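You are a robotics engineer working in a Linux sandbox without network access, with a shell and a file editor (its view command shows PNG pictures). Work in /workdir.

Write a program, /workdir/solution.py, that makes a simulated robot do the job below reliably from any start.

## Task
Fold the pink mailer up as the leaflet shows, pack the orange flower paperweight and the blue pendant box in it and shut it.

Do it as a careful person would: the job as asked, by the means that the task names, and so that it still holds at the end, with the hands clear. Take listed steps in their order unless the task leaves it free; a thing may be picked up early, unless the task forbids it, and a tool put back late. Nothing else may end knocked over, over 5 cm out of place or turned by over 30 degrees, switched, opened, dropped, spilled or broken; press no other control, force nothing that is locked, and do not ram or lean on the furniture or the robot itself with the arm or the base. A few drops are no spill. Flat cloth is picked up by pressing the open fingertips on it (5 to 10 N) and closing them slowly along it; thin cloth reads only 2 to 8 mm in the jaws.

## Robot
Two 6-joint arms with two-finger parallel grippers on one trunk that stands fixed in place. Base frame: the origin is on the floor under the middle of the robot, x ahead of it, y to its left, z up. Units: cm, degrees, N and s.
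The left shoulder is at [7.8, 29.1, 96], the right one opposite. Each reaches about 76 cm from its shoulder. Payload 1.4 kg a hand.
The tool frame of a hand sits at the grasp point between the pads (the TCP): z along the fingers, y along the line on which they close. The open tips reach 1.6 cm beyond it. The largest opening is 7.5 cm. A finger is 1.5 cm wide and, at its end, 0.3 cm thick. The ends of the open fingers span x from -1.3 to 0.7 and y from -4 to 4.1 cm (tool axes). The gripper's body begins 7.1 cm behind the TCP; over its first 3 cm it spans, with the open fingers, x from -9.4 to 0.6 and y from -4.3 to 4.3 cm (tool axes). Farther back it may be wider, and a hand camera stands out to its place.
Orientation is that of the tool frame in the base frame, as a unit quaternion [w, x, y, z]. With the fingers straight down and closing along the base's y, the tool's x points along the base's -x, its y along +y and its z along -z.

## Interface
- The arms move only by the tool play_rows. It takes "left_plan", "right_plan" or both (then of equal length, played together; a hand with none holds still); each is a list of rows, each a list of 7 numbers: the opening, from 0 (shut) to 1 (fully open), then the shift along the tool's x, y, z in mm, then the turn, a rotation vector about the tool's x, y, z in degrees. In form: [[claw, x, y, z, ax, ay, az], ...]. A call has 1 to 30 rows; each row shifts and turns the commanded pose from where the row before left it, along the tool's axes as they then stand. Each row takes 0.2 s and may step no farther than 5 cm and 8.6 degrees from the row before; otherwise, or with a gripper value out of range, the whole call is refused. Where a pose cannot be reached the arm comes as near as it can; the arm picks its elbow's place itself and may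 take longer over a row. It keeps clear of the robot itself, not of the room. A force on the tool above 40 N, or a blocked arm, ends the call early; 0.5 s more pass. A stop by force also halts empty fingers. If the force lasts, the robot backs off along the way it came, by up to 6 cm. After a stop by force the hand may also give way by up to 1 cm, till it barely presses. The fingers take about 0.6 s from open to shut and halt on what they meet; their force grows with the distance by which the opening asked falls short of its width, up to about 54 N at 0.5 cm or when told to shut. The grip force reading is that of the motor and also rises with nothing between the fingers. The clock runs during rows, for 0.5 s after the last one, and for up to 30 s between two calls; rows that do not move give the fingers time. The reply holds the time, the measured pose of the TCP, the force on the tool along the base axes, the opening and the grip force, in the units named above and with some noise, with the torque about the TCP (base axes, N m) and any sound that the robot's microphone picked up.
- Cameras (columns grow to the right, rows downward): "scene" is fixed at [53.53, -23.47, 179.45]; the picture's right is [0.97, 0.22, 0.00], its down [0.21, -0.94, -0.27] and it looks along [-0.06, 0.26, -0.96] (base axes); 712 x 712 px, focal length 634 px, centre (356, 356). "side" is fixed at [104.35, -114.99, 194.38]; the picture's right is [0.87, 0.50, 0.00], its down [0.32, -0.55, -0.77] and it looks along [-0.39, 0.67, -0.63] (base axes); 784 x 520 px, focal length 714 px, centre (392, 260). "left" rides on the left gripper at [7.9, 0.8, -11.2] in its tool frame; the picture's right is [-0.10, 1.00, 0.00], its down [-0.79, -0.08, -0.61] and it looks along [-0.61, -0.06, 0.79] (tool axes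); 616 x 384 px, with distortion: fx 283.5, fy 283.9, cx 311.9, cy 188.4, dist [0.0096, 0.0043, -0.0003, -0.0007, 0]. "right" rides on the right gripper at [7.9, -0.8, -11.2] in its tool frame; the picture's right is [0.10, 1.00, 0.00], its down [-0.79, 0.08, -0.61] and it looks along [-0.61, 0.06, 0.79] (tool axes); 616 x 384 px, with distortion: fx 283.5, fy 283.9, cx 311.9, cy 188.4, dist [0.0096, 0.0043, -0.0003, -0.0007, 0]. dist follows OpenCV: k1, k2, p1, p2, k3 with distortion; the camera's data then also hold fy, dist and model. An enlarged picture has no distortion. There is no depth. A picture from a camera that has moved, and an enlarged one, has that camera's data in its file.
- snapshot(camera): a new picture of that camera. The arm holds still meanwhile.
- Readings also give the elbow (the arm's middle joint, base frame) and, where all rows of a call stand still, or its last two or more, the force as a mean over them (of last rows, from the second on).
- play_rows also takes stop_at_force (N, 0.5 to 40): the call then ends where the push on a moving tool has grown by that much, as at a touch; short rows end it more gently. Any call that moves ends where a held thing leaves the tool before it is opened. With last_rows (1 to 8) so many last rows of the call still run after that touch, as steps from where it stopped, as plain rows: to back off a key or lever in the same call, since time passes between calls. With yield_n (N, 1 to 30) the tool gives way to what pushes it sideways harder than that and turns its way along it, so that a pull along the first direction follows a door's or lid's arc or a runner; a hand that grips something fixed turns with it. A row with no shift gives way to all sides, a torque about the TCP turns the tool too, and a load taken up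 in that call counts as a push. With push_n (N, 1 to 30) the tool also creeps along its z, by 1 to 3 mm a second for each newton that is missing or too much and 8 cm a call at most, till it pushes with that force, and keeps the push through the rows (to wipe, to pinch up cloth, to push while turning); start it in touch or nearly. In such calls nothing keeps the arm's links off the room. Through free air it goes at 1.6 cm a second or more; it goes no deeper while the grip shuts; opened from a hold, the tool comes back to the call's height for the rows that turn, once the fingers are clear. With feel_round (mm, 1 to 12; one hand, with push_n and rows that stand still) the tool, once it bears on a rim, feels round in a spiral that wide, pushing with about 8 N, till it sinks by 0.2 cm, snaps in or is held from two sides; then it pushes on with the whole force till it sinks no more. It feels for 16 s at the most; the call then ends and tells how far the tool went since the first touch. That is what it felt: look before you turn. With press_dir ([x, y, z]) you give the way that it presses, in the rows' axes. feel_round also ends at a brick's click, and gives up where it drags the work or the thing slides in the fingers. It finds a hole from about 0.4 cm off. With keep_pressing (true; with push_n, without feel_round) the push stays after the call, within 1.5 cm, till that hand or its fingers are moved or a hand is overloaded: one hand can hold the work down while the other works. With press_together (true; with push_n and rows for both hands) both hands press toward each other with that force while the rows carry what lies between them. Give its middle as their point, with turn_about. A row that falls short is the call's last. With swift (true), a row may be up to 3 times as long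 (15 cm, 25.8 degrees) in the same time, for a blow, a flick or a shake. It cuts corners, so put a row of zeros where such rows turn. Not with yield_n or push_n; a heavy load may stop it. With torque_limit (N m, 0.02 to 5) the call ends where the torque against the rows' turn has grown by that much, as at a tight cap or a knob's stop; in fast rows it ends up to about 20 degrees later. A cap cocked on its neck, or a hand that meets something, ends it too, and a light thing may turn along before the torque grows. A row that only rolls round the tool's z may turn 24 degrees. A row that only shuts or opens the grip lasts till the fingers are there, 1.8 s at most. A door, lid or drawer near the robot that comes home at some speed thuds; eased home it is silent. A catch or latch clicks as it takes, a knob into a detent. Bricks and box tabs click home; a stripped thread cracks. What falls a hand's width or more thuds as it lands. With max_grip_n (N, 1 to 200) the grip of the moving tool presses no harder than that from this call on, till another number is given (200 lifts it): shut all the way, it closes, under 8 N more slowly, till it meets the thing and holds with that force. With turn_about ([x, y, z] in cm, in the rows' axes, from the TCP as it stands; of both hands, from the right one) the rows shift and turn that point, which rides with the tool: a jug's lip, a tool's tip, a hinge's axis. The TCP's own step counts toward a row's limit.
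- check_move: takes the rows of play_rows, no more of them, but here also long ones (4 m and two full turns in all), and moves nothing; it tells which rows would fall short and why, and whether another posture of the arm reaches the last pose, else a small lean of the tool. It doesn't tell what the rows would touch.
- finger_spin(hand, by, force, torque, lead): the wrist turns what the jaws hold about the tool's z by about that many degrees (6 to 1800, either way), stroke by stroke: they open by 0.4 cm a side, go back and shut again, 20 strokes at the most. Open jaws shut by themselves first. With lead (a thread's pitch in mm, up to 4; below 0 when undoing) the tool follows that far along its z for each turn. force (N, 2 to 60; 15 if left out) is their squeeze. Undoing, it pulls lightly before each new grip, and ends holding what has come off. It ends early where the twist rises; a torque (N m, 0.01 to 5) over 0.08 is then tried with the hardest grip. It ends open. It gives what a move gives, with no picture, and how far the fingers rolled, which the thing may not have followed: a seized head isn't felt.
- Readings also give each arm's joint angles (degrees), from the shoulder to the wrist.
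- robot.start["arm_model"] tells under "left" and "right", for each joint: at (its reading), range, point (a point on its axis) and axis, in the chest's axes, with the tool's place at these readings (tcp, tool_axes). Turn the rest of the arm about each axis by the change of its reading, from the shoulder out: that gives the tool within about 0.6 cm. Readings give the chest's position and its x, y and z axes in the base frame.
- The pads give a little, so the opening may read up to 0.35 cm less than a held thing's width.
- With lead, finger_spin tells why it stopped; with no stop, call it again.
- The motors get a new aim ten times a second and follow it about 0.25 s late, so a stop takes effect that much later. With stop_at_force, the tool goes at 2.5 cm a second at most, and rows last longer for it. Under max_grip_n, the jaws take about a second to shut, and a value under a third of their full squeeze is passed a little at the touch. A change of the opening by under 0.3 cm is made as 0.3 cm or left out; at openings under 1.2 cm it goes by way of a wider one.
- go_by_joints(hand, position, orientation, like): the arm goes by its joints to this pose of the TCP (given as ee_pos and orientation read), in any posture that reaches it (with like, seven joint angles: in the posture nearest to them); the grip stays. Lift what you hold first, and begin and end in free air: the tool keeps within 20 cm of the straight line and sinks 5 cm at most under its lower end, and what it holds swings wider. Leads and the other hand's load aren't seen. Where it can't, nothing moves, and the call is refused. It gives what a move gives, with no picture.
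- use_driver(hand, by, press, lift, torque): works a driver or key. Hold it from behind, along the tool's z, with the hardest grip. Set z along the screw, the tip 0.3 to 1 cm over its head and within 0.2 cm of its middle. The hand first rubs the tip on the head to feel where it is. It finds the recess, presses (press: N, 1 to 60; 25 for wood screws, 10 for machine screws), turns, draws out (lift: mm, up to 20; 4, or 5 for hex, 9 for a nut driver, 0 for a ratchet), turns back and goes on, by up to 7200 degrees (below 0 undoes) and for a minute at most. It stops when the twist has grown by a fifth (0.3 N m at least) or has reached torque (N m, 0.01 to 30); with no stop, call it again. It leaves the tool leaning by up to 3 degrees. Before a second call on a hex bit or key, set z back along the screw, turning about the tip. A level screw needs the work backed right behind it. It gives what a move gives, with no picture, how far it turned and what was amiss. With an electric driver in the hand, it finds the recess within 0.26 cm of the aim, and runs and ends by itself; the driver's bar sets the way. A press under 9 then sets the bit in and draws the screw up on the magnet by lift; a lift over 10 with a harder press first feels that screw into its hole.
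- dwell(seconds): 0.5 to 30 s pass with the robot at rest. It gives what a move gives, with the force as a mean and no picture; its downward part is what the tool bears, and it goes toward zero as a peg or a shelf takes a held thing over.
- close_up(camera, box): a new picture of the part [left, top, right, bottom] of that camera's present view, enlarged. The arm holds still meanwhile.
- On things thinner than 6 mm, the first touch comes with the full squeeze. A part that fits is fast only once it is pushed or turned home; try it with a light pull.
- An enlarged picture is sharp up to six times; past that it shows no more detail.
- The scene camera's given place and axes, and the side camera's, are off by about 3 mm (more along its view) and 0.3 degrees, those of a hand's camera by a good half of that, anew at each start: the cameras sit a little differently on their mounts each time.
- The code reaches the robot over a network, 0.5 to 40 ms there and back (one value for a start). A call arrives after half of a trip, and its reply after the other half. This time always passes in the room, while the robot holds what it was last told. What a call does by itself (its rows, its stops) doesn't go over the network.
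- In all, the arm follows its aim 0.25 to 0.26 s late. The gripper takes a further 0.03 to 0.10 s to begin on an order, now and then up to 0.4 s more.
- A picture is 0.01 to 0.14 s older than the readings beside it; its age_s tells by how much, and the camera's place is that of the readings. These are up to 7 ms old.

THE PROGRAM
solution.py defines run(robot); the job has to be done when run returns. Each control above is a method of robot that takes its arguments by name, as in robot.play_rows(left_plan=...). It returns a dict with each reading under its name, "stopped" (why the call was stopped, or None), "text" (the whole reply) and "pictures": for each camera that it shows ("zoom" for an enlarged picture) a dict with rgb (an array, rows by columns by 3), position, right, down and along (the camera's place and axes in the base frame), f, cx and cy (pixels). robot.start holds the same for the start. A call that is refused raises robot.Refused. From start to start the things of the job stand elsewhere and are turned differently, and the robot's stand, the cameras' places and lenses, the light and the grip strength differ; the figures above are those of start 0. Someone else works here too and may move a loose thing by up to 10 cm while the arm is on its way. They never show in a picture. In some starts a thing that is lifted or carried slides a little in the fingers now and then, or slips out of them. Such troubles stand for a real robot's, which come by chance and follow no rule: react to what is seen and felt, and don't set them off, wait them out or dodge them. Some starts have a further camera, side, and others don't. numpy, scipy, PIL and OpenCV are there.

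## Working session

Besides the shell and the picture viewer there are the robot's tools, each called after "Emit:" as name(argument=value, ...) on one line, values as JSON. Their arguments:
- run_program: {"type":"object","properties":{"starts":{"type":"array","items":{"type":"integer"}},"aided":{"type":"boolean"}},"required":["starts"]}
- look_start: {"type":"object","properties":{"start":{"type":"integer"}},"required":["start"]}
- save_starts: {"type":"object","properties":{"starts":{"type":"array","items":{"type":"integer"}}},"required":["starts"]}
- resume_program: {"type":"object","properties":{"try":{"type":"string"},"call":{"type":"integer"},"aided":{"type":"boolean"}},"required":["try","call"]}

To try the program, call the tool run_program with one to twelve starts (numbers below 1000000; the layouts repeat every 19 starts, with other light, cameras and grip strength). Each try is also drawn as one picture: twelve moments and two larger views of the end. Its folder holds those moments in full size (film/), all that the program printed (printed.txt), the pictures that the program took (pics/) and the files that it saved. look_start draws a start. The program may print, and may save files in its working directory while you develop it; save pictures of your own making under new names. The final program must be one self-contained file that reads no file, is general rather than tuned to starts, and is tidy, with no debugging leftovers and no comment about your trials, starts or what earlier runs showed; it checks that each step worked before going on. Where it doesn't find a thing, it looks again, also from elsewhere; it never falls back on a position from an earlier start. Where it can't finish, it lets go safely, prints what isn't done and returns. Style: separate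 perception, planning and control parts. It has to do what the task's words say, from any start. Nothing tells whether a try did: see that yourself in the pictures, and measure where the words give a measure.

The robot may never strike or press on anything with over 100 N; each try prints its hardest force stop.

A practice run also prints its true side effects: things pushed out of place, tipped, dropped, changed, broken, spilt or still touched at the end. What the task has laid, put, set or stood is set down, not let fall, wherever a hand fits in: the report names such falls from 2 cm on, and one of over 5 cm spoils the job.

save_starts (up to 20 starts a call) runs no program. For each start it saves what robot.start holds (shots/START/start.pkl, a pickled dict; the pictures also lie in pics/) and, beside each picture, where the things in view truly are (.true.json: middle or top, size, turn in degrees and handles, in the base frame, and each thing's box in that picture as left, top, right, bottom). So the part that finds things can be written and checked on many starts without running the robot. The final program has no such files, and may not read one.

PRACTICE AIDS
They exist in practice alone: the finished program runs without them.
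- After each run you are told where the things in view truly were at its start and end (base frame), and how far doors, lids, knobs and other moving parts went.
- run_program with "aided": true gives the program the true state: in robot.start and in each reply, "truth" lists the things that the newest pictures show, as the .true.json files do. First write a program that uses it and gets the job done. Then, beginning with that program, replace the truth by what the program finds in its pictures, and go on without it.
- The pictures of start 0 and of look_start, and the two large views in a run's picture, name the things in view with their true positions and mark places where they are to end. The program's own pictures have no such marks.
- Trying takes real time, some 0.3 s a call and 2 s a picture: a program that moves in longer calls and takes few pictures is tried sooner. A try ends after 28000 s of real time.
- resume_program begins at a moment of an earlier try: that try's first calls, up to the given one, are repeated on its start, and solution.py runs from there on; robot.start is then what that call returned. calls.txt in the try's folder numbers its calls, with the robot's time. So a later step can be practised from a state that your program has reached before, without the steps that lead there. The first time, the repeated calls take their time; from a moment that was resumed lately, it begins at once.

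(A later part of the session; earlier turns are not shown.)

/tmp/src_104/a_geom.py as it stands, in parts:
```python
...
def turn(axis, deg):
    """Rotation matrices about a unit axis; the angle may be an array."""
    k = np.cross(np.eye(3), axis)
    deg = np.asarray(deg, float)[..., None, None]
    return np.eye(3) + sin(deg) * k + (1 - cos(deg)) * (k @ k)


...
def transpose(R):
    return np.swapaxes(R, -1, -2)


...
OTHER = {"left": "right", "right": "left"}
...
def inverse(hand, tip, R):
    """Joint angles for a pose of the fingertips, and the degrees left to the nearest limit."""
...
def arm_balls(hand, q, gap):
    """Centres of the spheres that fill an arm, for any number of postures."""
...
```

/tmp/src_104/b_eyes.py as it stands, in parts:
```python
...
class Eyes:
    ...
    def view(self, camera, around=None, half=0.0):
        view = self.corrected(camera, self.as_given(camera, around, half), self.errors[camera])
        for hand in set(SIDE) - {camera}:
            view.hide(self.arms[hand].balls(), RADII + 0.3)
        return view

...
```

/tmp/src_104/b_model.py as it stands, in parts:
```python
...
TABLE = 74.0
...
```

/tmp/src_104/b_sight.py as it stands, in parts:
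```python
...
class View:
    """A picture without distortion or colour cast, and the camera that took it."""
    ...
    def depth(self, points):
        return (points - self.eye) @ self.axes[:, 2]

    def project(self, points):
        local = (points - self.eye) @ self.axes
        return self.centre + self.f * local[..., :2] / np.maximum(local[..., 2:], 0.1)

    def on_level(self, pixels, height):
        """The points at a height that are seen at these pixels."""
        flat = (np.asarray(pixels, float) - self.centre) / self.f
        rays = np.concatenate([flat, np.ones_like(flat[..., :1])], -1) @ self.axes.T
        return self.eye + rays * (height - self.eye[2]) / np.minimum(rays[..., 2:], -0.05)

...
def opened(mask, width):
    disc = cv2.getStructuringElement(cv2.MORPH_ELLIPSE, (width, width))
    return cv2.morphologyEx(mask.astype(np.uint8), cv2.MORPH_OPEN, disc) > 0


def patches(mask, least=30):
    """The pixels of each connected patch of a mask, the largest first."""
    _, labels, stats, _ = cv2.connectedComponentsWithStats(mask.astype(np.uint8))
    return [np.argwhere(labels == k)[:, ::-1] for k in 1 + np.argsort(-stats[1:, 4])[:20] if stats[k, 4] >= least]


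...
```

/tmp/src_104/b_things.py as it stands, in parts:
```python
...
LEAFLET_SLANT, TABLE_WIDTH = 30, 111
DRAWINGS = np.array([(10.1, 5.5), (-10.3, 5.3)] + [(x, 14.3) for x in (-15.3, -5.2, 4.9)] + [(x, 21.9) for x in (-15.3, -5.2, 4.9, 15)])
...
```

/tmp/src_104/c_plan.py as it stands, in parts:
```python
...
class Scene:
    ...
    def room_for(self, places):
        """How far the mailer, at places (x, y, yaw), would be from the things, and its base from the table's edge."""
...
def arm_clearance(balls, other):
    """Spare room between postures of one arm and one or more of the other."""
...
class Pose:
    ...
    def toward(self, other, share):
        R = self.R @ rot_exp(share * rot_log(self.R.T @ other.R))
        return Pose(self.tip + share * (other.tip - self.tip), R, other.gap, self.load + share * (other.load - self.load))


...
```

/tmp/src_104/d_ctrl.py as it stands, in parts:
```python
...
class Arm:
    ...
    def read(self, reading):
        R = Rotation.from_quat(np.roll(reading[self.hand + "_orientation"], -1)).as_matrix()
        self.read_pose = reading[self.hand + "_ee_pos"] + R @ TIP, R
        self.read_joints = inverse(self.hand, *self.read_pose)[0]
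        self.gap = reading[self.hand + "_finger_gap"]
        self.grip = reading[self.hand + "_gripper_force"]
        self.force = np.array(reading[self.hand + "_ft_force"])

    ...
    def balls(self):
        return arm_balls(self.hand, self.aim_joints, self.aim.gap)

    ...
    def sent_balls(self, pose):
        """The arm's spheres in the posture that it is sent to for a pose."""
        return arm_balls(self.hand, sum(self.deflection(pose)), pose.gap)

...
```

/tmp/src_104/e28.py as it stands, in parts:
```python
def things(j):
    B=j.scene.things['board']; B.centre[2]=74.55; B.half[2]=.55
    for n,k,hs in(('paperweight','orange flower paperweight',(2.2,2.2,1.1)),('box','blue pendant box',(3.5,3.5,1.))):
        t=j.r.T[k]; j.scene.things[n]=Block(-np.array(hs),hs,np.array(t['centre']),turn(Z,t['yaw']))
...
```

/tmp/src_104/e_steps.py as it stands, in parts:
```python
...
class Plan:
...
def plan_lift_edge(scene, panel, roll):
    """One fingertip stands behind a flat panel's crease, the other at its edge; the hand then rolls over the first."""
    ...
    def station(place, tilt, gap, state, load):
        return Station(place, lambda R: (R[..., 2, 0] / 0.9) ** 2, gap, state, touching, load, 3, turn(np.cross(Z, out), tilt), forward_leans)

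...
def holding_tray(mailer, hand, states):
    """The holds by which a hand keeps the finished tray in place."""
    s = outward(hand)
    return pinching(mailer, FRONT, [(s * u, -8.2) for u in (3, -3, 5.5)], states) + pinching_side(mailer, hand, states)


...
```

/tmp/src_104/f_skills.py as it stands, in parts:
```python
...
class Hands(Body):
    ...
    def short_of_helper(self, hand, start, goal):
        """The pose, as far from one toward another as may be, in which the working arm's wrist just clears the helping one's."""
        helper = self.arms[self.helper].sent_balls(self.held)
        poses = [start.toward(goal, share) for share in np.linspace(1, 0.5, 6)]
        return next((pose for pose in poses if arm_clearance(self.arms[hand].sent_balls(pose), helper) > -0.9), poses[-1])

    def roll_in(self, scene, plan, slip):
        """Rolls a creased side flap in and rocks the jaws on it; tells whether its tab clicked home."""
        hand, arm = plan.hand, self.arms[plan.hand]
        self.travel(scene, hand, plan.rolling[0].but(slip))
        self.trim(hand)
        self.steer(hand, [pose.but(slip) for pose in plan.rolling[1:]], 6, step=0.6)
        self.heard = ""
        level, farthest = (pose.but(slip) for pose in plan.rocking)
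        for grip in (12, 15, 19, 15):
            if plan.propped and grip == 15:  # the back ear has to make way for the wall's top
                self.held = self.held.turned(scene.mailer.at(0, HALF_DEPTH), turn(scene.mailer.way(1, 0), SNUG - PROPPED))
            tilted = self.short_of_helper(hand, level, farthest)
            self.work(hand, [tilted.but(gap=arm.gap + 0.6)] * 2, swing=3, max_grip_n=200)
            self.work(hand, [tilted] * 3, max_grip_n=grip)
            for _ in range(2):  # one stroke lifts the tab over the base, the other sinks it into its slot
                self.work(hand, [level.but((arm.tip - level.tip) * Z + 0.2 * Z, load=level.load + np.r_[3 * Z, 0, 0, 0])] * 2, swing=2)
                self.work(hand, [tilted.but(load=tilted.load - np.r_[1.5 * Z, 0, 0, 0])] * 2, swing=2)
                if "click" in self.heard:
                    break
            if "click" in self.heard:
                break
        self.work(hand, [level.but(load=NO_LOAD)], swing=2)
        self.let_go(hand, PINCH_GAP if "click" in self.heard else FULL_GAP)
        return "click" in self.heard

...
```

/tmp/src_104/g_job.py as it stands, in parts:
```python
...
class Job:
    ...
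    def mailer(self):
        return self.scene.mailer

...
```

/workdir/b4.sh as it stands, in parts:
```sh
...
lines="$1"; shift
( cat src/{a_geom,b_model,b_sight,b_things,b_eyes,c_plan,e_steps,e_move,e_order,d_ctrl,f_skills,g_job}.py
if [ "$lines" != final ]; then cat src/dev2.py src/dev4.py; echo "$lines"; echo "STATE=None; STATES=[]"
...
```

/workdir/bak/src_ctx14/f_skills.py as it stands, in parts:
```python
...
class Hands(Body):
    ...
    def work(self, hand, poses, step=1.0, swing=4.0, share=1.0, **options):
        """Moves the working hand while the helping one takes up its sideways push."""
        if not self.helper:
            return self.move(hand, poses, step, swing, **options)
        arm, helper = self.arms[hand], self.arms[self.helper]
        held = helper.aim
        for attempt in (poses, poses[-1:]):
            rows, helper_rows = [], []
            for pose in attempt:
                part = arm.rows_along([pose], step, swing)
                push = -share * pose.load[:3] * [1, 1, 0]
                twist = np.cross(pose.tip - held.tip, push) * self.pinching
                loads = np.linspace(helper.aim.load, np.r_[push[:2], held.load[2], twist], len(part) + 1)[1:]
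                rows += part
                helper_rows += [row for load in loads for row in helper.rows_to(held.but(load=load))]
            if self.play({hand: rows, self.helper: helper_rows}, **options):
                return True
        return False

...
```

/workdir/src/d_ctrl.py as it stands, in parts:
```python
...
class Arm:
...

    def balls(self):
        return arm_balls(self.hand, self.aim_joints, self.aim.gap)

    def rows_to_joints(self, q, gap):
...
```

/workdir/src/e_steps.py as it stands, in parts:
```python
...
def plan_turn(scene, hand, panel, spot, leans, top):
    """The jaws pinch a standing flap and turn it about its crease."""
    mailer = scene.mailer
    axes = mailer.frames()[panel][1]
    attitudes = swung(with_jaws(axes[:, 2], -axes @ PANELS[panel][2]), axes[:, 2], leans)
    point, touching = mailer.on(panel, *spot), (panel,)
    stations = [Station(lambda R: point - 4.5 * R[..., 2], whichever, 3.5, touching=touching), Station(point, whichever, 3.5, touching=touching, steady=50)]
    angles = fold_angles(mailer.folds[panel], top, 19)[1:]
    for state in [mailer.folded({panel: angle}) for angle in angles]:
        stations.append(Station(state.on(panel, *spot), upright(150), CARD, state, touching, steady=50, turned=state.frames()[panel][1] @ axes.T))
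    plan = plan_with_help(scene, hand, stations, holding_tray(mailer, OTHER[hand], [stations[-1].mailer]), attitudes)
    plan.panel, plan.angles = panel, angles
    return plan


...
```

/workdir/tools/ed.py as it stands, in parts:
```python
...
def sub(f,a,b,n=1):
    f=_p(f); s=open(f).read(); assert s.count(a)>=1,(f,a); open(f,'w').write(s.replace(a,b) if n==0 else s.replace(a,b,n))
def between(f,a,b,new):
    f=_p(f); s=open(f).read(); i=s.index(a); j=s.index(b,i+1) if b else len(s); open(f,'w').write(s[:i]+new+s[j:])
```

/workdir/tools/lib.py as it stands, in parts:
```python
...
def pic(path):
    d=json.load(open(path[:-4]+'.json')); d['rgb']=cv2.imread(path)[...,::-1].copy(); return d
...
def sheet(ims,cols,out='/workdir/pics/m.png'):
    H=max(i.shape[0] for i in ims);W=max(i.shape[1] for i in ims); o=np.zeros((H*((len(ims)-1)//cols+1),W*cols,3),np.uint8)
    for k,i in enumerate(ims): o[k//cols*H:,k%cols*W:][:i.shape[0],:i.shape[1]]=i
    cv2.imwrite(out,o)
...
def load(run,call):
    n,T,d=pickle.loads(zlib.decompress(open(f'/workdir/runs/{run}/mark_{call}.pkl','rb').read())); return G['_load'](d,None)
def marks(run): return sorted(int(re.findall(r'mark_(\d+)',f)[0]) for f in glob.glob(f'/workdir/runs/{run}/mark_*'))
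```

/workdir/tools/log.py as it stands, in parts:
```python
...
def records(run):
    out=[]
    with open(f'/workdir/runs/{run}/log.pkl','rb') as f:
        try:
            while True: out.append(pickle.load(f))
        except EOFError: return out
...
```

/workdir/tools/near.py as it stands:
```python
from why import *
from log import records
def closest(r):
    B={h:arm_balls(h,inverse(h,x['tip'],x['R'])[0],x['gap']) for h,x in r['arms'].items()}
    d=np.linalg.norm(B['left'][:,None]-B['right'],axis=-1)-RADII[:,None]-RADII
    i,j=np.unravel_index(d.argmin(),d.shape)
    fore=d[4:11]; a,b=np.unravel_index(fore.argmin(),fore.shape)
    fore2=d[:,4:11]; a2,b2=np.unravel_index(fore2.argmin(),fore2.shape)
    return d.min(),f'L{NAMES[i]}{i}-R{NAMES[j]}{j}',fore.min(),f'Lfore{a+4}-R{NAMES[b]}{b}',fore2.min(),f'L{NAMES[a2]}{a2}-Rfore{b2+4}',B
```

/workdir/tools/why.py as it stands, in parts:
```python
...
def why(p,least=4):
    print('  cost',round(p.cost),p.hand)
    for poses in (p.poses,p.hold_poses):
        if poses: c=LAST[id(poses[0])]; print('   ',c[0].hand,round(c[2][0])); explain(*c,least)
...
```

```bash
cd /workdir && ./py 300 <<'EOF'
from near import *
import glob
for run in sorted(glob.glob('runs/104_start*')):
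    run=run[5:]
    R=[r for r in records(run) if r['chain'][-2:]==['roll_in','work']][:2]
    if len(R)<2: continue
    r=R[1]; A=r['arms']
    B=lambda h,t,R,g:arm_balls(h,inverse(h,A[h][t],A[h][R])[0],A[h]['gap'])
    f=lambda a,b:round(float(arm_clearance(a,b))+1.3,1)
    print(run[-2:],r['n'],'meas/meas',f(B('right','tip','R',0),B('left','tip','R',0)),'aim/meas',f(B('right','aim','aimR',0),B('left','tip','R',0)),'aim/aim',f(B('right','aim','aimR',0),B('left','aim','aimR',0)),[t[:30] for t in r['text'] if 'leant' in t], np.round(r['place'],1))
EOF
for r in 086_start7 089_start48 097_start65 097_start69; do grep -B6 "leant" runs/$r/printed.txt | grep -E "STEP|leant" | cut -c1-120; done; cat src/b_eyes.py | sed -n 1,120p
```

```text
88 491 meas/meas -0.1 aim/meas -0.1 aim/aim -0.0 [] [ 40.5  13.8 -81.5]
89 499 meas/meas 0.8 aim/meas 0.6 aim/aim 0.5 [] [ 42.8  23.2 -80.8]
91 488 meas/meas -0.4 aim/meas -0.3 aim/aim -0.5 [] [ 40.9  20.  -57.8]
92 503 meas/meas -1.1 aim/meas -1.2 aim/aim -1.0 [] [ 42.9  13.7 -82.1]
93 470 meas/meas -1.0 aim/meas -1.3 aim/aim -1.6 ['the right forearm leant on som'] [ 42.1  14.1 -82.6]
94 521 meas/meas 1.2 aim/meas 1.1 aim/aim 1.0 [] [ 42.6  22.8 -82.6]
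95 443 meas/meas 2.1 aim/meas 1.9 aim/aim 1.7 [] [ 40.9  22.8 -74.4]
96 423 meas/meas -0.5 aim/meas -0.5 aim/aim -0.5 [] [ 42.8  13.9 -81.7]
97 454 meas/meas -0.5 aim/meas -0.6 aim/aim -0.4 [] [ 41.2  17.2 -82.1]
98 424 meas/meas -0.6 aim/meas -0.9 aim/aim -0.8 [] [ 42.6  14.  -82.6]
99 534 meas/meas 0.7 aim/meas 0.8 aim/aim 0.8 [] [ 40.   23.  -92.6]
STEP bend the tuck flap call 665
TEXT 674 ['the left forearm leant on something, up to 8 N']
TEXT 676 ['the left forearm leant on something, up to 12 N']
TEXT 677 ['the left forearm leant on something, up to 13 N']
TEXT 4 ['the left forearm leant on something, up to 18 N']
TEXT 5 ['the left forearm leant on something, up to 19 N']
TEXT 7 ['the left forearm leant on something, up to 17 N']
STEP roll in the right side call 592
TEXT 625 ['the right forearm leant on something, up to 4 N']
TEXT 631 ['the right forearm leant on something, up to 5 N']
TEXT 743 ['the left forearm leant on something, up to 6 N']


# ============================================================================ perception: the cameras


FINGER_ENDS = np.array([(0.6, 3.97, 0.05), (0.6, -3.97, 0.05)])  # of open fingers, as the hand's camera sees them


def find_finger_end(view, near):
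    """The pixel at which a dark finger ends against something light; not a number where there is no such end."""
    u, v = np.int32(near)
    window = view.bright[v - 16:v + 30, u - 20:u + 21]
    dark, light = np.percentile(window[-5:], 15), np.median(window[:4])
    cover = np.clip((0.75 * light + 0.25 * dark - window) / max(0.5 * (light - dark), 0.01), 0, 1)
    widths, rows = cover.sum(1), np.arange(len(cover))
    if light < 2.2 * dark or widths[:3].max() > 1:
        return np.full(2, np.nan)
    end = np.interp(2.5, np.maximum.accumulate(widths), rows)
    middles = cover @ np.arange(41) / np.maximum(widths, 0.1)
    return np.array([u - 20 + np.interp(end + np.arange(2, 7), rows, middles).mean(), v - 16 + end])


class Eyes:
    """Takes pictures, and knows by how much the cameras' given places are off."""

    def __init__(self, robot, arms):
        self.robot, self.arms = robot, arms
        self.lenses = {camera: View(robot.start["pictures"][camera]) for camera in ("scene", *SIDE)}
        self.errors = {camera: np.zeros(6) for camera in self.lenses}
        self.mounts = {}
        for hand, arm in arms.items():
            view, (tip, R) = self.lenses[hand], arm.read_pose
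            self.mounts[hand] = (view.eye - tip) @ R, R.T @ view.axes

    def corrected(self, camera, view, error, misreading=None):
        """A view from where its camera truly is."""
        view = copy.copy(view)
        if camera in SIDE:
            (tip, R), (place, axes) = (misreading or self.arms[camera].misreading).true_pose(view.joints), self.mounts[camera]
            view.eye, view.axes = tip + R @ place, R @ axes
        view.eye, view.axes = view.eye + view.axes @ error[:3], view.axes @ rot_exp(error[3:])
        return view

    def window(self, camera, around, half):
        """The part of a camera's picture that reaches so far round a point."""
        lens = copy.copy(self.lenses[camera])
        if camera in SIDE:
            (tip, R), (place, axes) = self.arms[camera].pose, self.mounts[camera]
            lens.eye, lens.axes = tip + R @ place, R @ axes
        middle, reach = lens.project(around), half * lens.f / lens.depth(around)
        box = np.clip([middle - reach, middle + reach], 0, lens.size)
        return [int(edge) for edge in box.ravel()] if (box[1] - box[0]).min() > 40 else None

    def as_given(self, camera, around=None, half=0.0):
        """A camera's whole view, or an enlarged part of it."""
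        box = half and self.window(camera, around, half)
        view = View(self.robot.close_up(camera=camera, box=box)["pictures"]["zoom"] if box else self.robot.snapshot(camera=camera)["pictures"][camera])
        if camera in SIDE:
            place, axes = self.mounts[camera]
            R = view.axes @ axes.T
            view.joints = inverse(camera, view.eye - R @ place, R)[0] - JOINT_PLAY * self.arms[camera].rub
        return view

    def view(self, camera, around=None, half=0.0):
        view = self.corrected(camera, self.as_given(camera, around, half), self.errors[camera])
        for hand in set(SIDE) - {camera}:
            view.hide(self.arms[hand].balls(), RADII + 0.3)
        return view

    def view_of(self, mailer, camera="scene"):
        points = rim_points(mailer, slice(None))[0]
        middle = (points.min(0) + points.max(0)) / 2
        return self.view(camera, middle, np.linalg.norm(points - middle, axis=1).max() + 2)

    def in_place(self, mailer):
        """Whether the mailer still lies where it is taken to be."""
        view = self.view_of(mailer)
        seen = fit_place(view, mailer)
        share, count = agreement(view, seen)
        return count < 40 or share > 0.4 and np.linalg.norm(seen.origin - mailer.origin) < 0.45 and abs(seen.yaw - mailer.yaw) < 2

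    def slip(self, mailer):
        """How far the middle of the mailer has slid, as far as that is clearly seen."""
        view = self.view_of(mailer)
        seen = fit_place(view, mailer)
        share, count = agreement(view, seen)
        return (seen.origin - mailer.origin) * (share > 0.45 and count > 60 and np.linalg.norm(seen.origin - mailer.origin) < 2.5)

    def mounting_error(self, hand, views):
        """How far a hand's camera sits from its given place, by where it sees the open fingers, and how unsure that is."""
        (place, axes), lens = self.mounts[hand], self.lenses[hand]
        ends = (FINGER_ENDS - place) @ axes
        pixels = lambda shift: lens.centre + lens.f * (ends - shift)[:, :2] / (ends - shift)[:, 2:]
        seen = np.array([[find_finger_end(view, near) for near in pixels(0)] for view in views]).reshape(-1, 2, 2)
        if np.isfinite(seen).sum(0).min() < 2:
            return np.zeros(3), 0.2
        return least_squares(lambda shift: (pixels(shift) - np.nanmedian(seen, 0)).ravel(), np.zeros(3)).x, 0.04

    def calibrate(self, mailer, shots):
        """Finds the cameras' errors and the arms' misreadings for which pictures, as given, all show the same mailer."""
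        mounts = {hand: self.mounting_error(hand, [view for camera, view in shots if camera == hand]) for hand in SIDE}

        def parts(x):
            errors, misreadings = {"scene": x[3:9]}, {"scene": None}
            for hand, values in zip(SIDE, x[9:].reshape(2, 15)):
                errors[hand], misreadings[hand] = values[:6] + np.r_[mounts[hand][0], 0, 0, 0], Misreading(hand, values[6:12], values[12:])
            return errors, misreadings

        def model(x):
            state, (errors, misreadings) = nudged(mailer, x[:3]), parts(x)
            return [(state, self.corrected(camera, view, errors[camera], misreadings[camera])) for camera, view in shots]

        spreads = [1, 1, 1, 0.3, 0.3, 0.5, 0.3, 0.3, 0.3]
        for hand in SIDE:
            spreads += [mounts[hand][1]] * 3 + [0.17] * 3 + [0.4] * 3 + [2.5] * 3 + [0.4, 0.3, 0.2]
        x = adjust(model, spreads, (4, 4, 3, 2, 1.4, 1, 0.7, 0.5, 0.4, 0.3, 0.3))
        self.errors, misreadings = parts(x)
        for hand, arm in self.arms.items():
            arm.learn(misreadings[hand])
        return [agreement(view, state, 0.5)[0] for state, view in model(x)]
```

```bash
cd /workdir && ./py 100 <<'EOF'
from ed import *
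sub('e_steps','holding_tray(mailer, OTHER[hand], [stations[-1].mailer]), attitudes)','holding_tray(mailer, OTHER[hand], [station.mailer for station in stations[2:]]), attitudes)')
between('f_skills','        helper = self.arms[self.helper].sent_balls(self.held)','    def roll_in','''        arm, helper = self.arms[hand], self.arms[self.helper]
        poses = [start.toward(goal, share) for share in np.linspace(1, 0.5, 11)]
        is_clear = lambda pose: (arm_clearance(arm.sent_balls(pose), helper.sent_balls(self.held)) > -0.9
                                 and arm_clearance(arm.balls(pose), helper.balls(self.held)) > -1.6)
        return next(filter(is_clear, poses), poses[-1])

''')
sub('d_ctrl','''    def balls(self):
        return arm_balls(self.hand, self.aim_joints, self.aim.gap)
''','''    def balls(self, pose=None):
        pose = pose or self.aim
        return arm_balls(self.hand, inverse(self.hand, pose.tip, pose.R)[0], pose.gap)
''')
EOF
grep -n -A10 "def short_of_helper" src/f_skills.py; cat tools/ed.py; python3 tools/brief.py 104_start90 | cut -c1-330
```

```text
251:    def short_of_helper(self, hand, start, goal):
252-        """The pose, as far from one toward another as may be, in which the working arm's wrist just clears the helping one's."""
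253-        arm, helper = self.arms[hand], self.arms[self.helper]
254-        poses = [start.toward(goal, share) for share in np.linspace(1, 0.5, 11)]
255-        is_clear = lambda pose: (arm_clearance(arm.sent_balls(pose), helper.sent_balls(self.held)) > -0.9
256-                                 and arm_clearance(arm.balls(pose), helper.balls(self.held)) > -1.6)
257-        return next(filter(is_clear, poses), poses[-1])
258-
259-    def roll_in(self, scene, plan, slip):
260-        """Rolls a creased side flap in and rocks the jaws on it; tells whether its tab clicked home."""
261-        hand, arm = plan.hand, self.arms[plan.hand]
def _p(f): return f if '/' in f or '.' in f else f'/workdir/src/{f}.py'
def sub(f,a,b,n=1):
    f=_p(f); s=open(f).read(); assert s.count(a)>=1,(f,a); open(f,'w').write(s.replace(a,b) if n==0 else s.replace(a,b,n))
def between(f,a,b,new):
    f=_p(f); s=open(f).read(); i=s.index(a); j=s.index(b,i+1) if b else len(s); open(f,'w').write(s[:i]+new+s[j:])
=> 22.6,9.7,-50 #67
lift front wall @67 mv [ 30 21 -54] (drag9.6) => 29.8,19.2,-50 #78
(drag7.9) => 30.5,20.2,-53 #88
[l2] => 31.2,20.7,-52 FW=14 #103
lift front wall @103 [l2] => 31.3,21.1,-52 FW=31 #118
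front wall @118 mv [ 28 24 -38] (drag9.3) => 29.4,24.0,-40 #128
[r40] => 29.6,24.1,-40 FW=92 RFE=-29 LFE=-32 #173
raise the edge of a back ear @173 mv [ 28 27 -86] (shift6.4) => 28.0,27.2,-86 #187
[l48] => 27.7,28.4,-86 RBE=17 #202
back wall @202 mv [ 30 24 -70] (drag6.2) => 30.1,24.6,-73 #212
mv [ 30 24 -70] [r61] => 30.2,24.8,-71 RBE=31 BW=23 #249
back wall @249 [r33] => 30.3,25.0,-70 BW=32 #277
back wall @277 mv [ 36 12 -86] (shift0.1) => 36.6,12.1,-86 #291
[r14] => 36.2,12.0,-87 BW=46 #322
lift left inner wall @322 [l3] => 36.4,11.4,-86 LIW=21 #337
lift right inner wall @337 mv [ 45.23 4.74 -120.32] (drag587.0) mv [ 45.23 4.74 -120.32] (drag587.0) !!the arms can't get at it => 36.4,11.4,-86 #341
lift right inner wall @341 mv [ 45.23 4.74 -120.3 ] (drag617.3) mv [ 45.23 4.74 -120.3 ] (drag617.3) !!the arms can't get at it => 36.4,11.4,-86 #345
lift right inner wall @345 mv [ 45.23 4.74 -120.29] (drag604.3) mv [ 45.23 4.74 -120.29] (drag604.3) !!the arms can't get at it => 36.4,11.4,-86 #349
lift right inner wall @349 mv [ 45.88 4.81 -116.77] (drag643.6) mv [ 45.88 4.81 -116.77] (drag643.6) !!the arms can't get at it => 36.4,11.4,-86 #353
lift right inner wall @353 mv [ 45.87 4.81 -116.77] (drag649.9) mv [ 45.87 4.81 -116.77] (drag649.9) !!the arms can't get at it => 36.4,11.4,-86 #357
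lift right inner wall @357 mv [ 46.06 12.97 -31.79] (shift275.0) mv [ 46.06 12.97 -31.79] (shift275.0) !!the arms can't get at it => 36.4,11.4,-86 #361
 !!STUCK failed to raise the edge of the right inner wall
```

View /workdir/runs/104_start90/film.png

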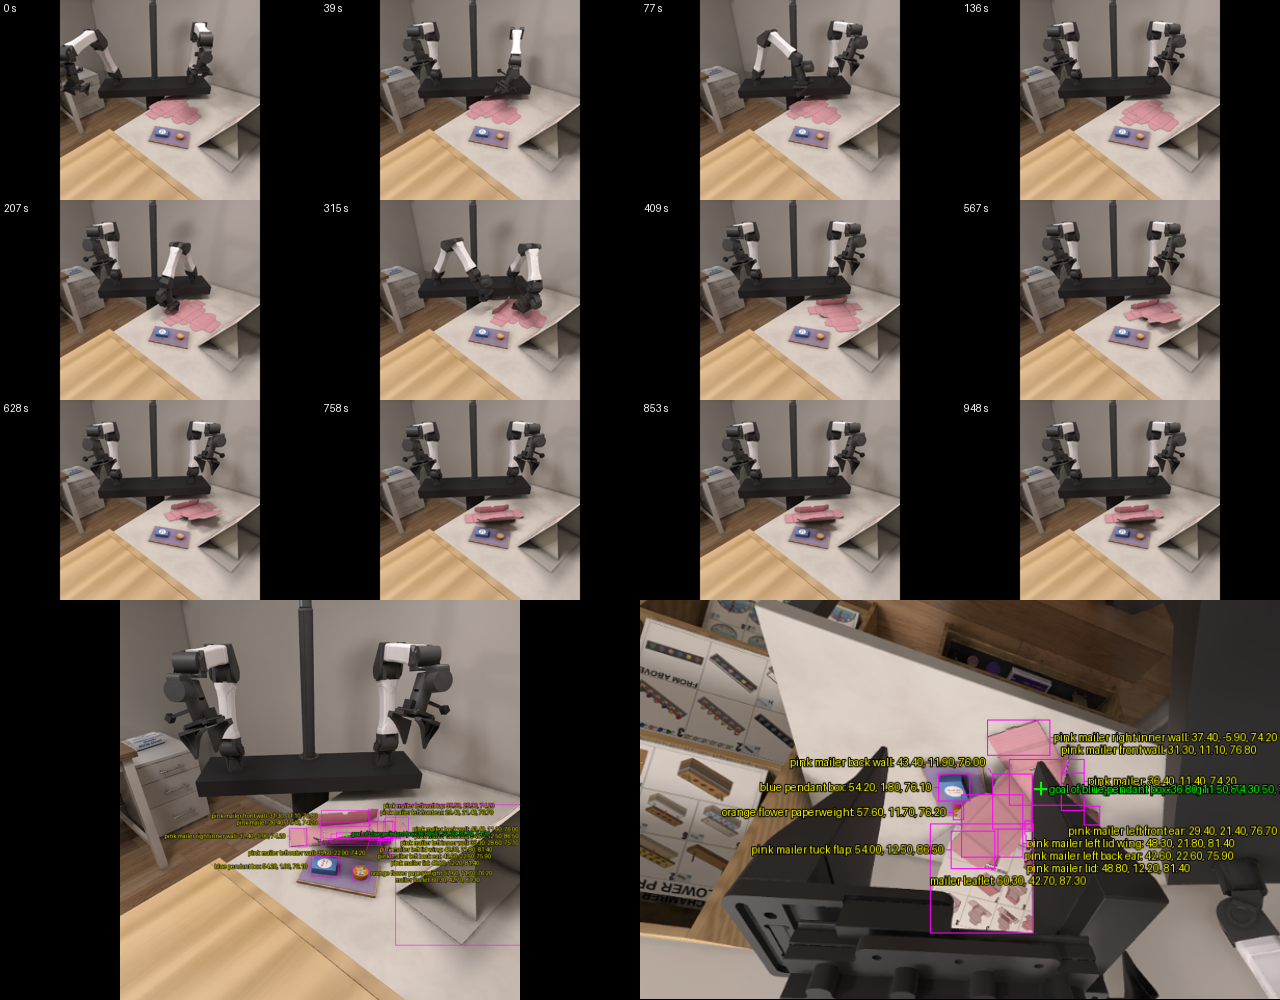

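```bash
cd /workdir && ./py 400 <<'EOF'
from why import *
job=load('104_start90',337); sc=job.scene; m=sc.mailer
print({k:round(v) for k,v in m.folds.items() if abs(v)>3})
print('room',sc.room_for(m.place)); 
for k,b in sc.things.items(): print(k,np.round(b.centre,1),np.round(b.half,1),np.round(np.degrees(np.arctan2(b.axes[1,0],b.axes[0,0]))))
print('table',np.round(sc.table.centre,1),sc.table.half,np.degrees(np.arctan2(sc.table.axes[1,0],sc.table.axes[0,0])))
p=plan_lift_edge(sc,'right inner wall',40); why(p)
for mk in (291,322,337):
    s=load('104_start90',mk).scene; print(mk,s.mailer.place,{k:round(v) for k,v in s.mailer.folds.items() if abs(v)>3}, plan_lift_edge(s,'right inner wall',40).cost)
EOF
grep -A3 "MARK 322\|MARK 291" runs/104_start90/printed.txt | head; grep "TRUE" runs/104_start90/printed.txt | sed -n 10,16p
```

```text
{'front wall': 90, 'back wall': 46, 'right front ear': -28, 'right back ear': 31, 'left front ear': -32, 'left inner wall': 22}
room -12.485051851971756
board [55.6  6.5 74.6] [11.   6.5  0.6] 71.0
blue pendant box [53.3  1.7 76.1] [2.5 3.5 1. ] 165.0
orange flower paperweight [57.  11.5 76.2] [2.2 2.2 1.1] 43.0
leaflet [26.9 19.7 81.2] [21.  12.5 15.5] -25.0
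wall [-17.6  85.1 134. ] [15. 45. 60.] -44.0
table [29.7 32.6 74. ] [55.5 30.  99. ] -44.0
  cost 538 left
    left 538
    l0 like 3 leaflet:upper=-3.9 trunk=-0.8
    l1 like 3 leaflet:upper=-4.0 senttrunk=-1.9
    l2 like 2 leaflet:upper=-3.1 senttrunk=-2.9
    l3 like 2 leaflet:fing14=-6.5 senttrunk=-1.6
    l4 like 2 leaflet:fing14=-5.0 trunk=-1.2
291 [ 35.9   12.03 -86.2 ] {'front wall': 91, 'back wall': 31, 'right front ear': -28, 'right back ear': 31, 'left front ear': -32} 4.2963172438673265
322 [ 35.67  11.91 -86.98] {'front wall': 90, 'back wall': 46, 'right front ear': -29, 'right back ear': 31, 'left front ear': -32} 9.969664758358835
337 [ 35.8   11.33 -86.58] {'front wall': 90, 'back wall': 46, 'right front ear': -28, 'right back ear': 31, 'left front ear': -32, 'left inner wall': 22} 537.5904126773501
MARK 291  stage 3 t 0 real 1132
  plan right 14
   in_place [-0.01 -0.    0.  ] 0.87 229
LOOK [ 35.67  11.91 -86.98] FW=90 BW=46 RFE=-29 RBE=31 LFE=-32 LIW=2 cpu 7.9
--
MARK 322  stage 3 t 0 real 1270
STAGE fold in the ears
STEP raise the edge of the left inner wall call 322
  plan left 3
TRUE [ 30.1  24.6 -73. ] FW=91 RFE=-29 RBE=17 LFE=-32 | err [-0.54 -0.11 -0.51] 
TRUE [ 30.2  24.8 -71. ] FW=91 BW=23 RFE=-29 RBE=31 LFE=-32 | err [-0.65 -0.13 -0.53] 
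TRUE [ 30.3  25.  -70. ] FW=91 BW=32 RFE=-29 RBE=31 LFE=-32 LOW=1 | err [-0.7  -0.18  0.09] 
TRUE [ 36.6  12.1 -86. ] FW=91 BW=31 RFE=-29 RBE=31 LFE=-32 | err [-0.7  -0.07 -0.2 ] 
TRUE [ 36.2  12.  -87. ] FW=91 BW=46 RFE=-29 RBE=31 LFE=-32 | err [-0.53 -0.09  0.02] 
TRUE [ 36.4  11.4 -86. ] FW=91 BW=45 RFE=-29 RBE=31 LFE=-32 LIW=21 | err [-0.6  -0.07 -0.58] 
TRUE [ 36.4  11.4 -86. ] FW=91 BW=45 RFE=-29 RBE=31 LFE=-32 LIW=21 | err [-0.6  -0.07 -0.57] 
```

```bash
cd /workdir; cat src/b_things.py; ./py 400 <<'EOF'
from lib import *
import glob
for run in sorted(glob.glob('runs/104_start*')):
    run=run[5:]; L=[]; 
    for mk in marks(run):
        s=load(run,mk).scene; b=s.things['leaflet']; L.append((mk,*b.centre[:2],np.degrees(np.arctan2(b.axes[1,0],b.axes[0,0])),*s.things['board'].centre[:2]))
    L=np.array(L); med=np.median(L,0); d=np.linalg.norm(L[:,1:3]-med[1:3],axis=1); e=np.linalg.norm(L[:,4:6]-med[4:6],axis=1)
    print(run,np.round(med[1:],1),'leaflet off',[(int(a),round(b,1)) for a,b in zip(L[:,0],d) if b>1.5][:6],'board off',[(int(a),round(b,1)) for a,b in zip(L[:,0],e) if b>1.5][:8])
EOF
ls runs/104_start90/pics | grep -E "^33[3-8]"
```

```text
# ============================================================================ perception: the other things

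WEIGHT, BOX = "orange flower paperweight", "blue pendant box"
BOARD_HALF, BOARD_HEIGHT = (11, 6.5), 1.1
SHAPES = {  # outline and height
    "board": (np.array([(1, 1), (-1, 1), (-1, -1), (1, -1)]) * BOARD_HALF, BOARD_HEIGHT),
    BOX: (np.array([(1, 1), (-1, 1), (-1, -1), (1, -1)]) * [2.5, 3.5], 2.0),
    WEIGHT: (2.2 * np.array([(cos(a), sin(a)) for a in range(0, 360, 15)]), 2.2),
}
LEAFLET_SLANT, TABLE_WIDTH = 30, 111
DRAWINGS = np.array([(10.1, 5.5), (-10.3, 5.3)] + [(x, 14.3) for x in (-15.3, -5.2, 4.9)] + [(x, 21.9) for x in (-15.3, -5.2, 4.9, 15)])


class Thing:
    """An upright prism, and the middle of its foot."""

    def __init__(self, name, foot, yaw):
        self.name, self.foot, self.yaw, self.axes = name, np.array(foot, float), yaw, turn(Z, yaw)
        self.outline, self.height = SHAPES[name]

    def corners(self):
        return self.foot + np.array([(x, y, z) for x, y in self.outline for z in (0, self.height)]) @ self.axes.T

    def block(self):
        return Block([*self.outline.min(0), 0], [*self.outline.max(0), self.height], self.foot, self.axes)


def fit_thing(view, name, pixels, level):
    """The thing on a level whose outline fits a patch best, and by how many cm it misses."""
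    ways = np.array([(cos(a), sin(a)) for a in range(0, 360, 10)]).T
    middle = view.on_level((pixels.min(0) + pixels.max(0)) / 2, level + SHAPES[name][1] / 2)
    extent, scale = (pixels @ ways).max(0), view.depth(middle) / view.f
    thing = lambda x: Thing(name, (x[0], x[1], level), x[2])
    misses = lambda x: ((view.project(thing(x).corners()) @ ways).max(0) - extent) * scale
    best = min((least_squares(misses, [*middle[:2], yaw], loss="soft_l1", f_scale=0.15) for yaw in (0, 45, 90, 135)), key=lambda fit: fit.cost)
    return thing(best.x), np.abs(best.fun).mean()


def purple(view):
    return (view.blue > 1.2 * view.green) & (view.red > 0.97 * view.green) & (view.blue > 1.08 * view.red)


def find_board(view, known=None):
    """The board that the items are offered on; the known one if what shows of it still fits that."""
    for pixels in patches(opened(purple(view), 3))[:1]:
        felt = view.on_level(pixels, TABLE + BOARD_HEIGHT)
        middle, (length, width), yaw = cv2.minAreaRect(np.float32(felt[:, :2]))
        if min(length, width) > 9 and not (known and known.block().distance(felt).max() < 0.6):
            return Thing("board", (*middle, TABLE), yaw + 90 * (width > length))
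    return known


def find_item(view, name, level, tray):
    """The paperweight or the box, or None; level gives the height of what carries a thing at a place, tray the tray's rim."""
    red, green, blue = view.red, view.green, view.blue
    if name == WEIGHT:
        colours = [(red > (1 + 1.9 * tint) * green) & (green > (1 + tint) * blue) & (red > least) for tint, least in ((0.15, 0.45), (0.06, 0.45), (0.15, 0.22))]
    else:
        colours = [(blue > (1 + 2.5 * tint) * red) & (green > (1 + tint) * red) & (blue > least) for tint, least in ((0.1, 0.25), (0.035, 0.25), (0.1, 0.13))]
    width = max(3, 2 * round(0.25 * view.f / (view.eye[2] - TABLE)) + 1)
    backdrop = np.zeros(red.shape, np.uint8)
    for pixels in patches(opened(purple(view), 3))[:1] + [np.int32(view.project(tray))] * bool(view.depth(tray).min() > 2):
        cv2.fillConvexPoly(backdrop, cv2.convexHull(pixels), 1)
    pale = (cv2.erode(backdrop, np.ones((3, 3))) > 0) & (green > 0.88 * blue) & (green > 0.86 * red) & (green > 0.8)  # print or glare
    fits = []
    for colour in colours:
        for pixels in patches(cv2.morphologyEx(np.uint8(opened(colour, 3) | opened(colour | pale, width)), cv2.MORPH_CLOSE, np.ones((5, 5))))[:8]:
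            if colours[1][pixels[:, 1], pixels[:, 0]].mean() > 0.12:
                fits.append(fit_thing(view, name, cv2.convexHull(pixels)[:, 0], level(view.on_level(pixels.mean(0), TABLE + 2))))
    thing, miss = min(fits, key=lambda fit: fit[1], default=(None, 9))
    return thing if miss < 0.3 else None


def find_leaflet(view, mailer):
    """The leaflet's stand as an obstacle, or None; it is known by the places of its drawings."""
    drawings = np.array([pixels.mean(0) for pixels in patches(opened(view.pink > 0.25, 5), 60) if len(pixels) * (view.depth(mailer.origin) / view.f) ** 2 < 150])
    axes = turn(Z, np.arange(-170, -9)) @ turn(X, -LEAFLET_SLANT)
    layouts, options = np.insert(DRAWINGS, 1, 0, 1) @ transpose(axes), [(2.6, None, None)]
    for spot, k in product(drawings[:4], range(len(DRAWINGS))):
        feet = view.on_level(spot, TABLE + layouts[0, k, 2]) - layouts[:, k]
        misses = np.linalg.norm(view.project(feet[:, None] + layouts)[..., None, :] - drawings, axis=-1).min(-1) * view.depth(feet)[:, None] / view.f
        misses = np.minimum(misses, 4).mean(1)
        options.append((misses.min(), feet[misses.argmin()], axes[misses.argmin()]))
    _, foot, axes = min(options, key=lambda option: option[0])
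    return None if foot is None else Block((-21, 0, 0), (21, 25, 31), foot, axes)


def find_table(view, leaflet, middle):
    """The table's near right corner and its axes: along the front edge to the right, to the back, and up.

    Where the right edge is out of view, it is reckoned from a place that is about midway along the table.
    Where the front edge is, it is put just before all that shows of the top.
    """
    facing = round(np.degrees(np.arctan2(leaflet.axes[1, 0], leaflet.axes[0, 0])))
    board = cv2.dilate(np.uint8(opened(purple(view), 5)), np.ones((31, 31))) > 0
    wood = opened((view.vivid > 0.2) & (view.green > 1.1 * view.blue), 7) & ~board
    top = cv2.blur(np.float32((view.bright > 0.6) & (view.vivid < 0.15)), (3, 3))
    beyond_it = np.maximum(wood, 0.35 * opened(view.bright < 0.4, 7))
    along, back, options = np.arange(80, -40.0, -1), np.arange(-45, 55.0), []
    for yaw in range(facing - 25, facing + 26):
        axes = turn(Z, yaw)
        places = middle + along[:, None, None] * axes[:, 0] + back[:, None] * axes[:, 1]
        on, off, bare = (view.read(layer, view.project(places)) for layer in (top, beyond_it, top * (1 - view.hidden)))
        right, front = (on[2:] * off[:-2]).sum(1)[:40], (on[:, 2:] * off[:, :-2]).sum(0)[:45]
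        right = np.maximum(right, 8 * (along[1:41] == TABLE_WIDTH // 2))
        front += 0.05 * back[:45] - np.convolve(bare.sum(0), [0] + [0.15] * 6)[:45]
        options.append((right.max() + front.max(), places[right.argmax() + 1, front.argmax() + 1], axes))
    return max(options, key=lambda option: option[0])[1:]
104_start88 [ 59.   49.6 -52.   59.   -6.3] leaflet off [] board off []
104_start89 [ 83.5  24.4 -92.   38.1 -19.5] leaflet off [] board off []
104_start90 [ 68.6  48.4 -59.   55.6   6.5] leaflet off [(337, np.float64(50.6)), (341, np.float64(50.6)), (345, np.float64(50.6)), (349, np.float64(51.0)), (353, np.float64(51.0)), (357, np.float64(67.3))] board off []
104_start91 [ 63.6  42.8 -58.   45.5  -9.5] leaflet off [] board off []
104_start92 [ 76.2  35.8 -56.   56.4 -16.9] leaflet off [] board off []
104_start93 [ 64.5  44.7 -49.   56.8 -10. ] leaflet off [] board off []
104_start94 [ 92.1  10.  -84.   52.3 -18.7] leaflet off [] board off []
104_start95 [ 66.   51.7 -34.   58.3 -13.5] leaflet off [] board off []
104_start96 [ 68.   46.8 -38.   67.2  -9.6] leaflet off [] board off []
104_start97 [ 70.9  43.5 -50.   57.3  -4.1] leaflet off [] board off []
104_start98 [ 89.8  22.6 -95.   49.5 -19. ] leaflet off [] board off []
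104_start99 [ 72.6  49.  -40.   56.5  -8. ] leaflet off [] board off []
```

```bash
cd /workdir && ls runs/104_start90/pics | grep -v json | tail -32 | tr '\n' ' '; sed -n 330,338p runs/104_start90/calls.txt | cut -c1-100; sed -n 1,75p src/b_sight.py; cat tools/surv.py | head -40
```

```text
354_zoom.png 357_zoom.png 360_scene.png 362_zoom.png 372_zoom.png 373_zoom.png 374_zoom.png 375_scene.png 376_zoom.png 377_zoom.png 378_zoom.png 379_scene.png 380_zoom.png 381_zoom.png 382_zoom.png 383_scene.png 384_zoom.png 385_zoom.png 386_zoom.png 387_scene.png 388_zoom.png 389_zoom.png 390_zoom.png 391_scene.png 392_zoom.png 393_zoom.png 394_zoom.png 395_scene.png 396_zoom.png 397_zoom.png 398_zoom.png 399_scene.png 330 742.8 s play_rows
331 746.3 s dwell
332 749.7 s play_rows
333 753.3 s play_rows
334 753.3 s close_up
335 753.6 s close_up
336 753.6 s close_up
337 758.2 s snapshot
338 788.2 s close_up


# ============================================================================ perception: pictures


class View:
    """A picture without distortion or colour cast, and the camera that took it."""

    def __init__(self, picture):
        self.eye = np.array(picture["position"], float)
        self.axes = np.array([picture["right"], picture["down"], picture["along"]], float).T
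        self.f, self.centre, rgb = picture["f"], np.array([picture["cx"], picture["cy"]], float), picture["rgb"]
        if "dist" in picture:
            matrix = lambda fy: np.array([[self.f, 0, picture["cx"]], [0, fy, picture["cy"]], [0, 0, 1]])
            rgb = cv2.undistort(rgb, matrix(picture["fy"]), np.array(picture["dist"]), None, matrix(self.f))
        rgb = cv2.GaussianBlur(rgb.astype(np.float32), (0, 0), 0.7) + 1
        some = rgb[::4, ::4].reshape(-1, 3)
        greys = some[(some.min(1) > 0.8 * some.max(1)) & (some.max(1) > 0.6 * np.percentile(some.max(1), 90))]
        rgb /= np.median(greys, 0) if len(greys) > 100 else np.percentile(some, 90)
        self.red, self.green, self.blue = np.moveaxis(rgb, -1, 0)
        self.bright, self.size = rgb.max(-1), np.array(rgb.shape[1::-1])
        self.vivid = 1 - rgb.min(-1) / self.bright
        warm, cool = 1 - self.green / self.red, (self.blue - self.green) / self.red
        self.pink = np.clip((warm + 1.2 * np.minimum(cool, 0) - 3 * np.maximum(cool - 0.17, 0) - 0.04) / 0.16, 0, 1)
        dark = opened((self.bright < 0.42) & (self.pink < 0.5) & (self.vivid < 0.25) | (self.bright < 0.12), 7)
        self.hidden = cv2.dilate(dark.astype(np.uint8), np.ones((5, 5))).astype(np.float32)

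    def moved(self, pivot, shift, twist):
        """The same picture, with the camera turned about a point and shifted."""
        view = copy.copy(self)
        view.eye, view.axes = pivot + shift + twist @ (self.eye - pivot), twist @ self.axes
        return view

    def hide(self, centres, radii):
        """Marks what balls cover."""
        for pixel, depth, radius in zip(self.project(centres), self.depth(centres), radii):
            if depth > 10:
                cv2.circle(self.hidden, np.int32(pixel), int(radius * self.f / depth), 1, -1)

    def depth(self, points):
        return (points - self.eye) @ self.axes[:, 2]

    def project(self, points):
        local = (points - self.eye) @ self.axes
        return self.centre + self.f * local[..., :2] / np.maximum(local[..., 2:], 0.1)

    def on_level(self, pixels, height):
        """The points at a height that are seen at these pixels."""
        flat = (np.asarray(pixels, float) - self.centre) / self.f
        rays = np.concatenate([flat, np.ones_like(flat[..., :1])], -1) @ self.axes.T
        return self.eye + rays * (height - self.eye[2]) / np.minimum(rays[..., 2:], -0.05)

    def read(self, layer, pixels, outside=0.0):
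        """A layer's values at a table of pixels."""
        return cv2.remap(np.float32(layer), np.float32(pixels), None, cv2.INTER_LINEAR, borderValue=outside)


def opened(mask, width):
    disc = cv2.getStructuringElement(cv2.MORPH_ELLIPSE, (width, width))
    return cv2.morphologyEx(mask.astype(np.uint8), cv2.MORPH_OPEN, disc) > 0


def patches(mask, least=30):
    """The pixels of each connected patch of a mask, the largest first."""
    _, labels, stats, _ = cv2.connectedComponentsWithStats(mask.astype(np.uint8))
    return [np.argwhere(labels == k)[:, ::-1] for k in 1 + np.argsort(-stats[1:, 4])[:20] if stats[k, 4] >= least]


# ============================================================================ perception: the mailer


def rim_samples():
    """Points along the rims of both faces of all panels: their panels, places on the blank, and directions.

    The slits between the ears and the side flaps are left out, because they look pink themselves.
"""surv.py starts: survey perception on saved start pictures against the known layouts (in the mailer's frame)"""
import sys; sys.path.insert(0,'/workdir/tools')
from lib import *
L=pickle.load(open('/workdir/pics/layouts.pkl','rb'))
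def truth(s,path=None):
    T={t['name']:t for t in json.load(open(f'/workdir/shots/{s}/pics/000_scene.true.json'))['things']} if 0 else json.load(open(f'/workdir/shots/{s}/pics/000_scene.true.json'))
    return T
def one(s,path=None):
    v=View(pic(path or f'/workdir/shots/{s}/pics/000_scene.png')); o,yaw,b,leaf,(corner,axes),items=L[s%19]
    m=fit_place(v,search_mailer(v,Mailer((40,0),-90),range(-180,180,4))); m0=Mailer(o,yaw)
    to=lambda p: m0.origin+((p-m.origin)@m.axes)@m0.axes.T
    lf=find_leaflet(v,m); out='%d L%d dm %s dyaw %.1f agree %.2f'%(s,s%19,(m.origin-m0.origin)[:2].round(1),m.yaw-m0.yaw,agreement(v,m,.5)[0])
    ang=lambda A:np.degrees(np.arctan2(A[1,0],A[0,0]))
    if lf is None: out+=' NO LEAFLET'
    else:
        c,ax=find_table(v,lf,m.origin); out+=' leaf %s %.0f table %s %.0f'%((to(lf.centre)-leaf['centre'])[:2].round(1),ang(lf.axes)-ang(leaf['axes'])-m.yaw+m0.yaw,((to(c)-corner)@axes)[:2].round(1),ang(ax)-ang(axes)-m.yaw+m0.yaw)
    bd=find_board(v); out+=' board '+('NONE' if bd is None else str((to(bd.foot)-b[0])[:2].round(1)))
    return out
if __name__=='__main__':
    from multiprocessing import Pool
    for o in Pool(2).map(one,range(int(sys.argv[1]),int(sys.argv[2]))): print(o)
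```

```bash
cd /workdir && cat > /tmp/lf.py <<'EOF'
def leaf_opts(view, mailer, seeds=4):
    P=[pixels for pixels in patches(opened(view.pink > 0.25, 5), 60) if len(pixels) * (view.depth(mailer.origin) / view.f) ** 2 < 150]
    drawings = np.array([p.mean(0) for p in P])
    axes = turn(Z, np.arange(-170, -9)) @ turn(X, -LEAFLET_SLANT)
    layouts, options = np.insert(DRAWINGS, 1, 0, 1) @ transpose(axes), [(9, None, None)]
    for spot, k in product(drawings[:seeds], range(len(DRAWINGS))):
        feet = view.on_level(spot, TABLE + layouts[0, k, 2]) - layouts[:, k]
        misses = np.linalg.norm(view.project(feet[:, None] + layouts)[..., None, :] - drawings, axis=-1).min(-1) * view.depth(feet)[:, None] / view.f
        misses = np.minimum(misses, 4).mean(1)
        options.append((misses.min(), feet[misses.argmin()], axes[misses.argmin()]))
    return min(options, key=lambda option: option[0]),P
EOF
./py 400 <<'EOF'
from lib import *
exec(open('/tmp/lf.py').read())
job=load('104_start90',337); ims=[]
for f in ('360_scene','375_scene'):
    v=View(pic(f'runs/104_start90/pics/{f}.png')); (miss,foot,ax),P=leaf_opts(v,job.mailer); print(f,miss,foot,[len(p) for p in P], leaf_opts(v,job.mailer,20)[0][:2])
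    im=cv2.imread(f'runs/104_start90/pics/{f}.png')
    for k,p in enumerate(P): cv2.putText(im,str(k),tuple(np.int32(p.mean(0))),0,.5,(0,0,255),1)
    ims.append(im)
sheet(ims,2)
EOF
```

```text
360_scene 2.7895085098192816 [17.84  3.42 74.  ] [378, 115, 62] (np.float64(2.7895085098192816), array([17.84,  3.42, 74.  ]))
375_scene 2.587389530168516 [19.24  3.75 74.  ] [368, 118, 105, 75] (np.float64(2.587389530168516), array([19.24,  3.75, 74.  ]))
```

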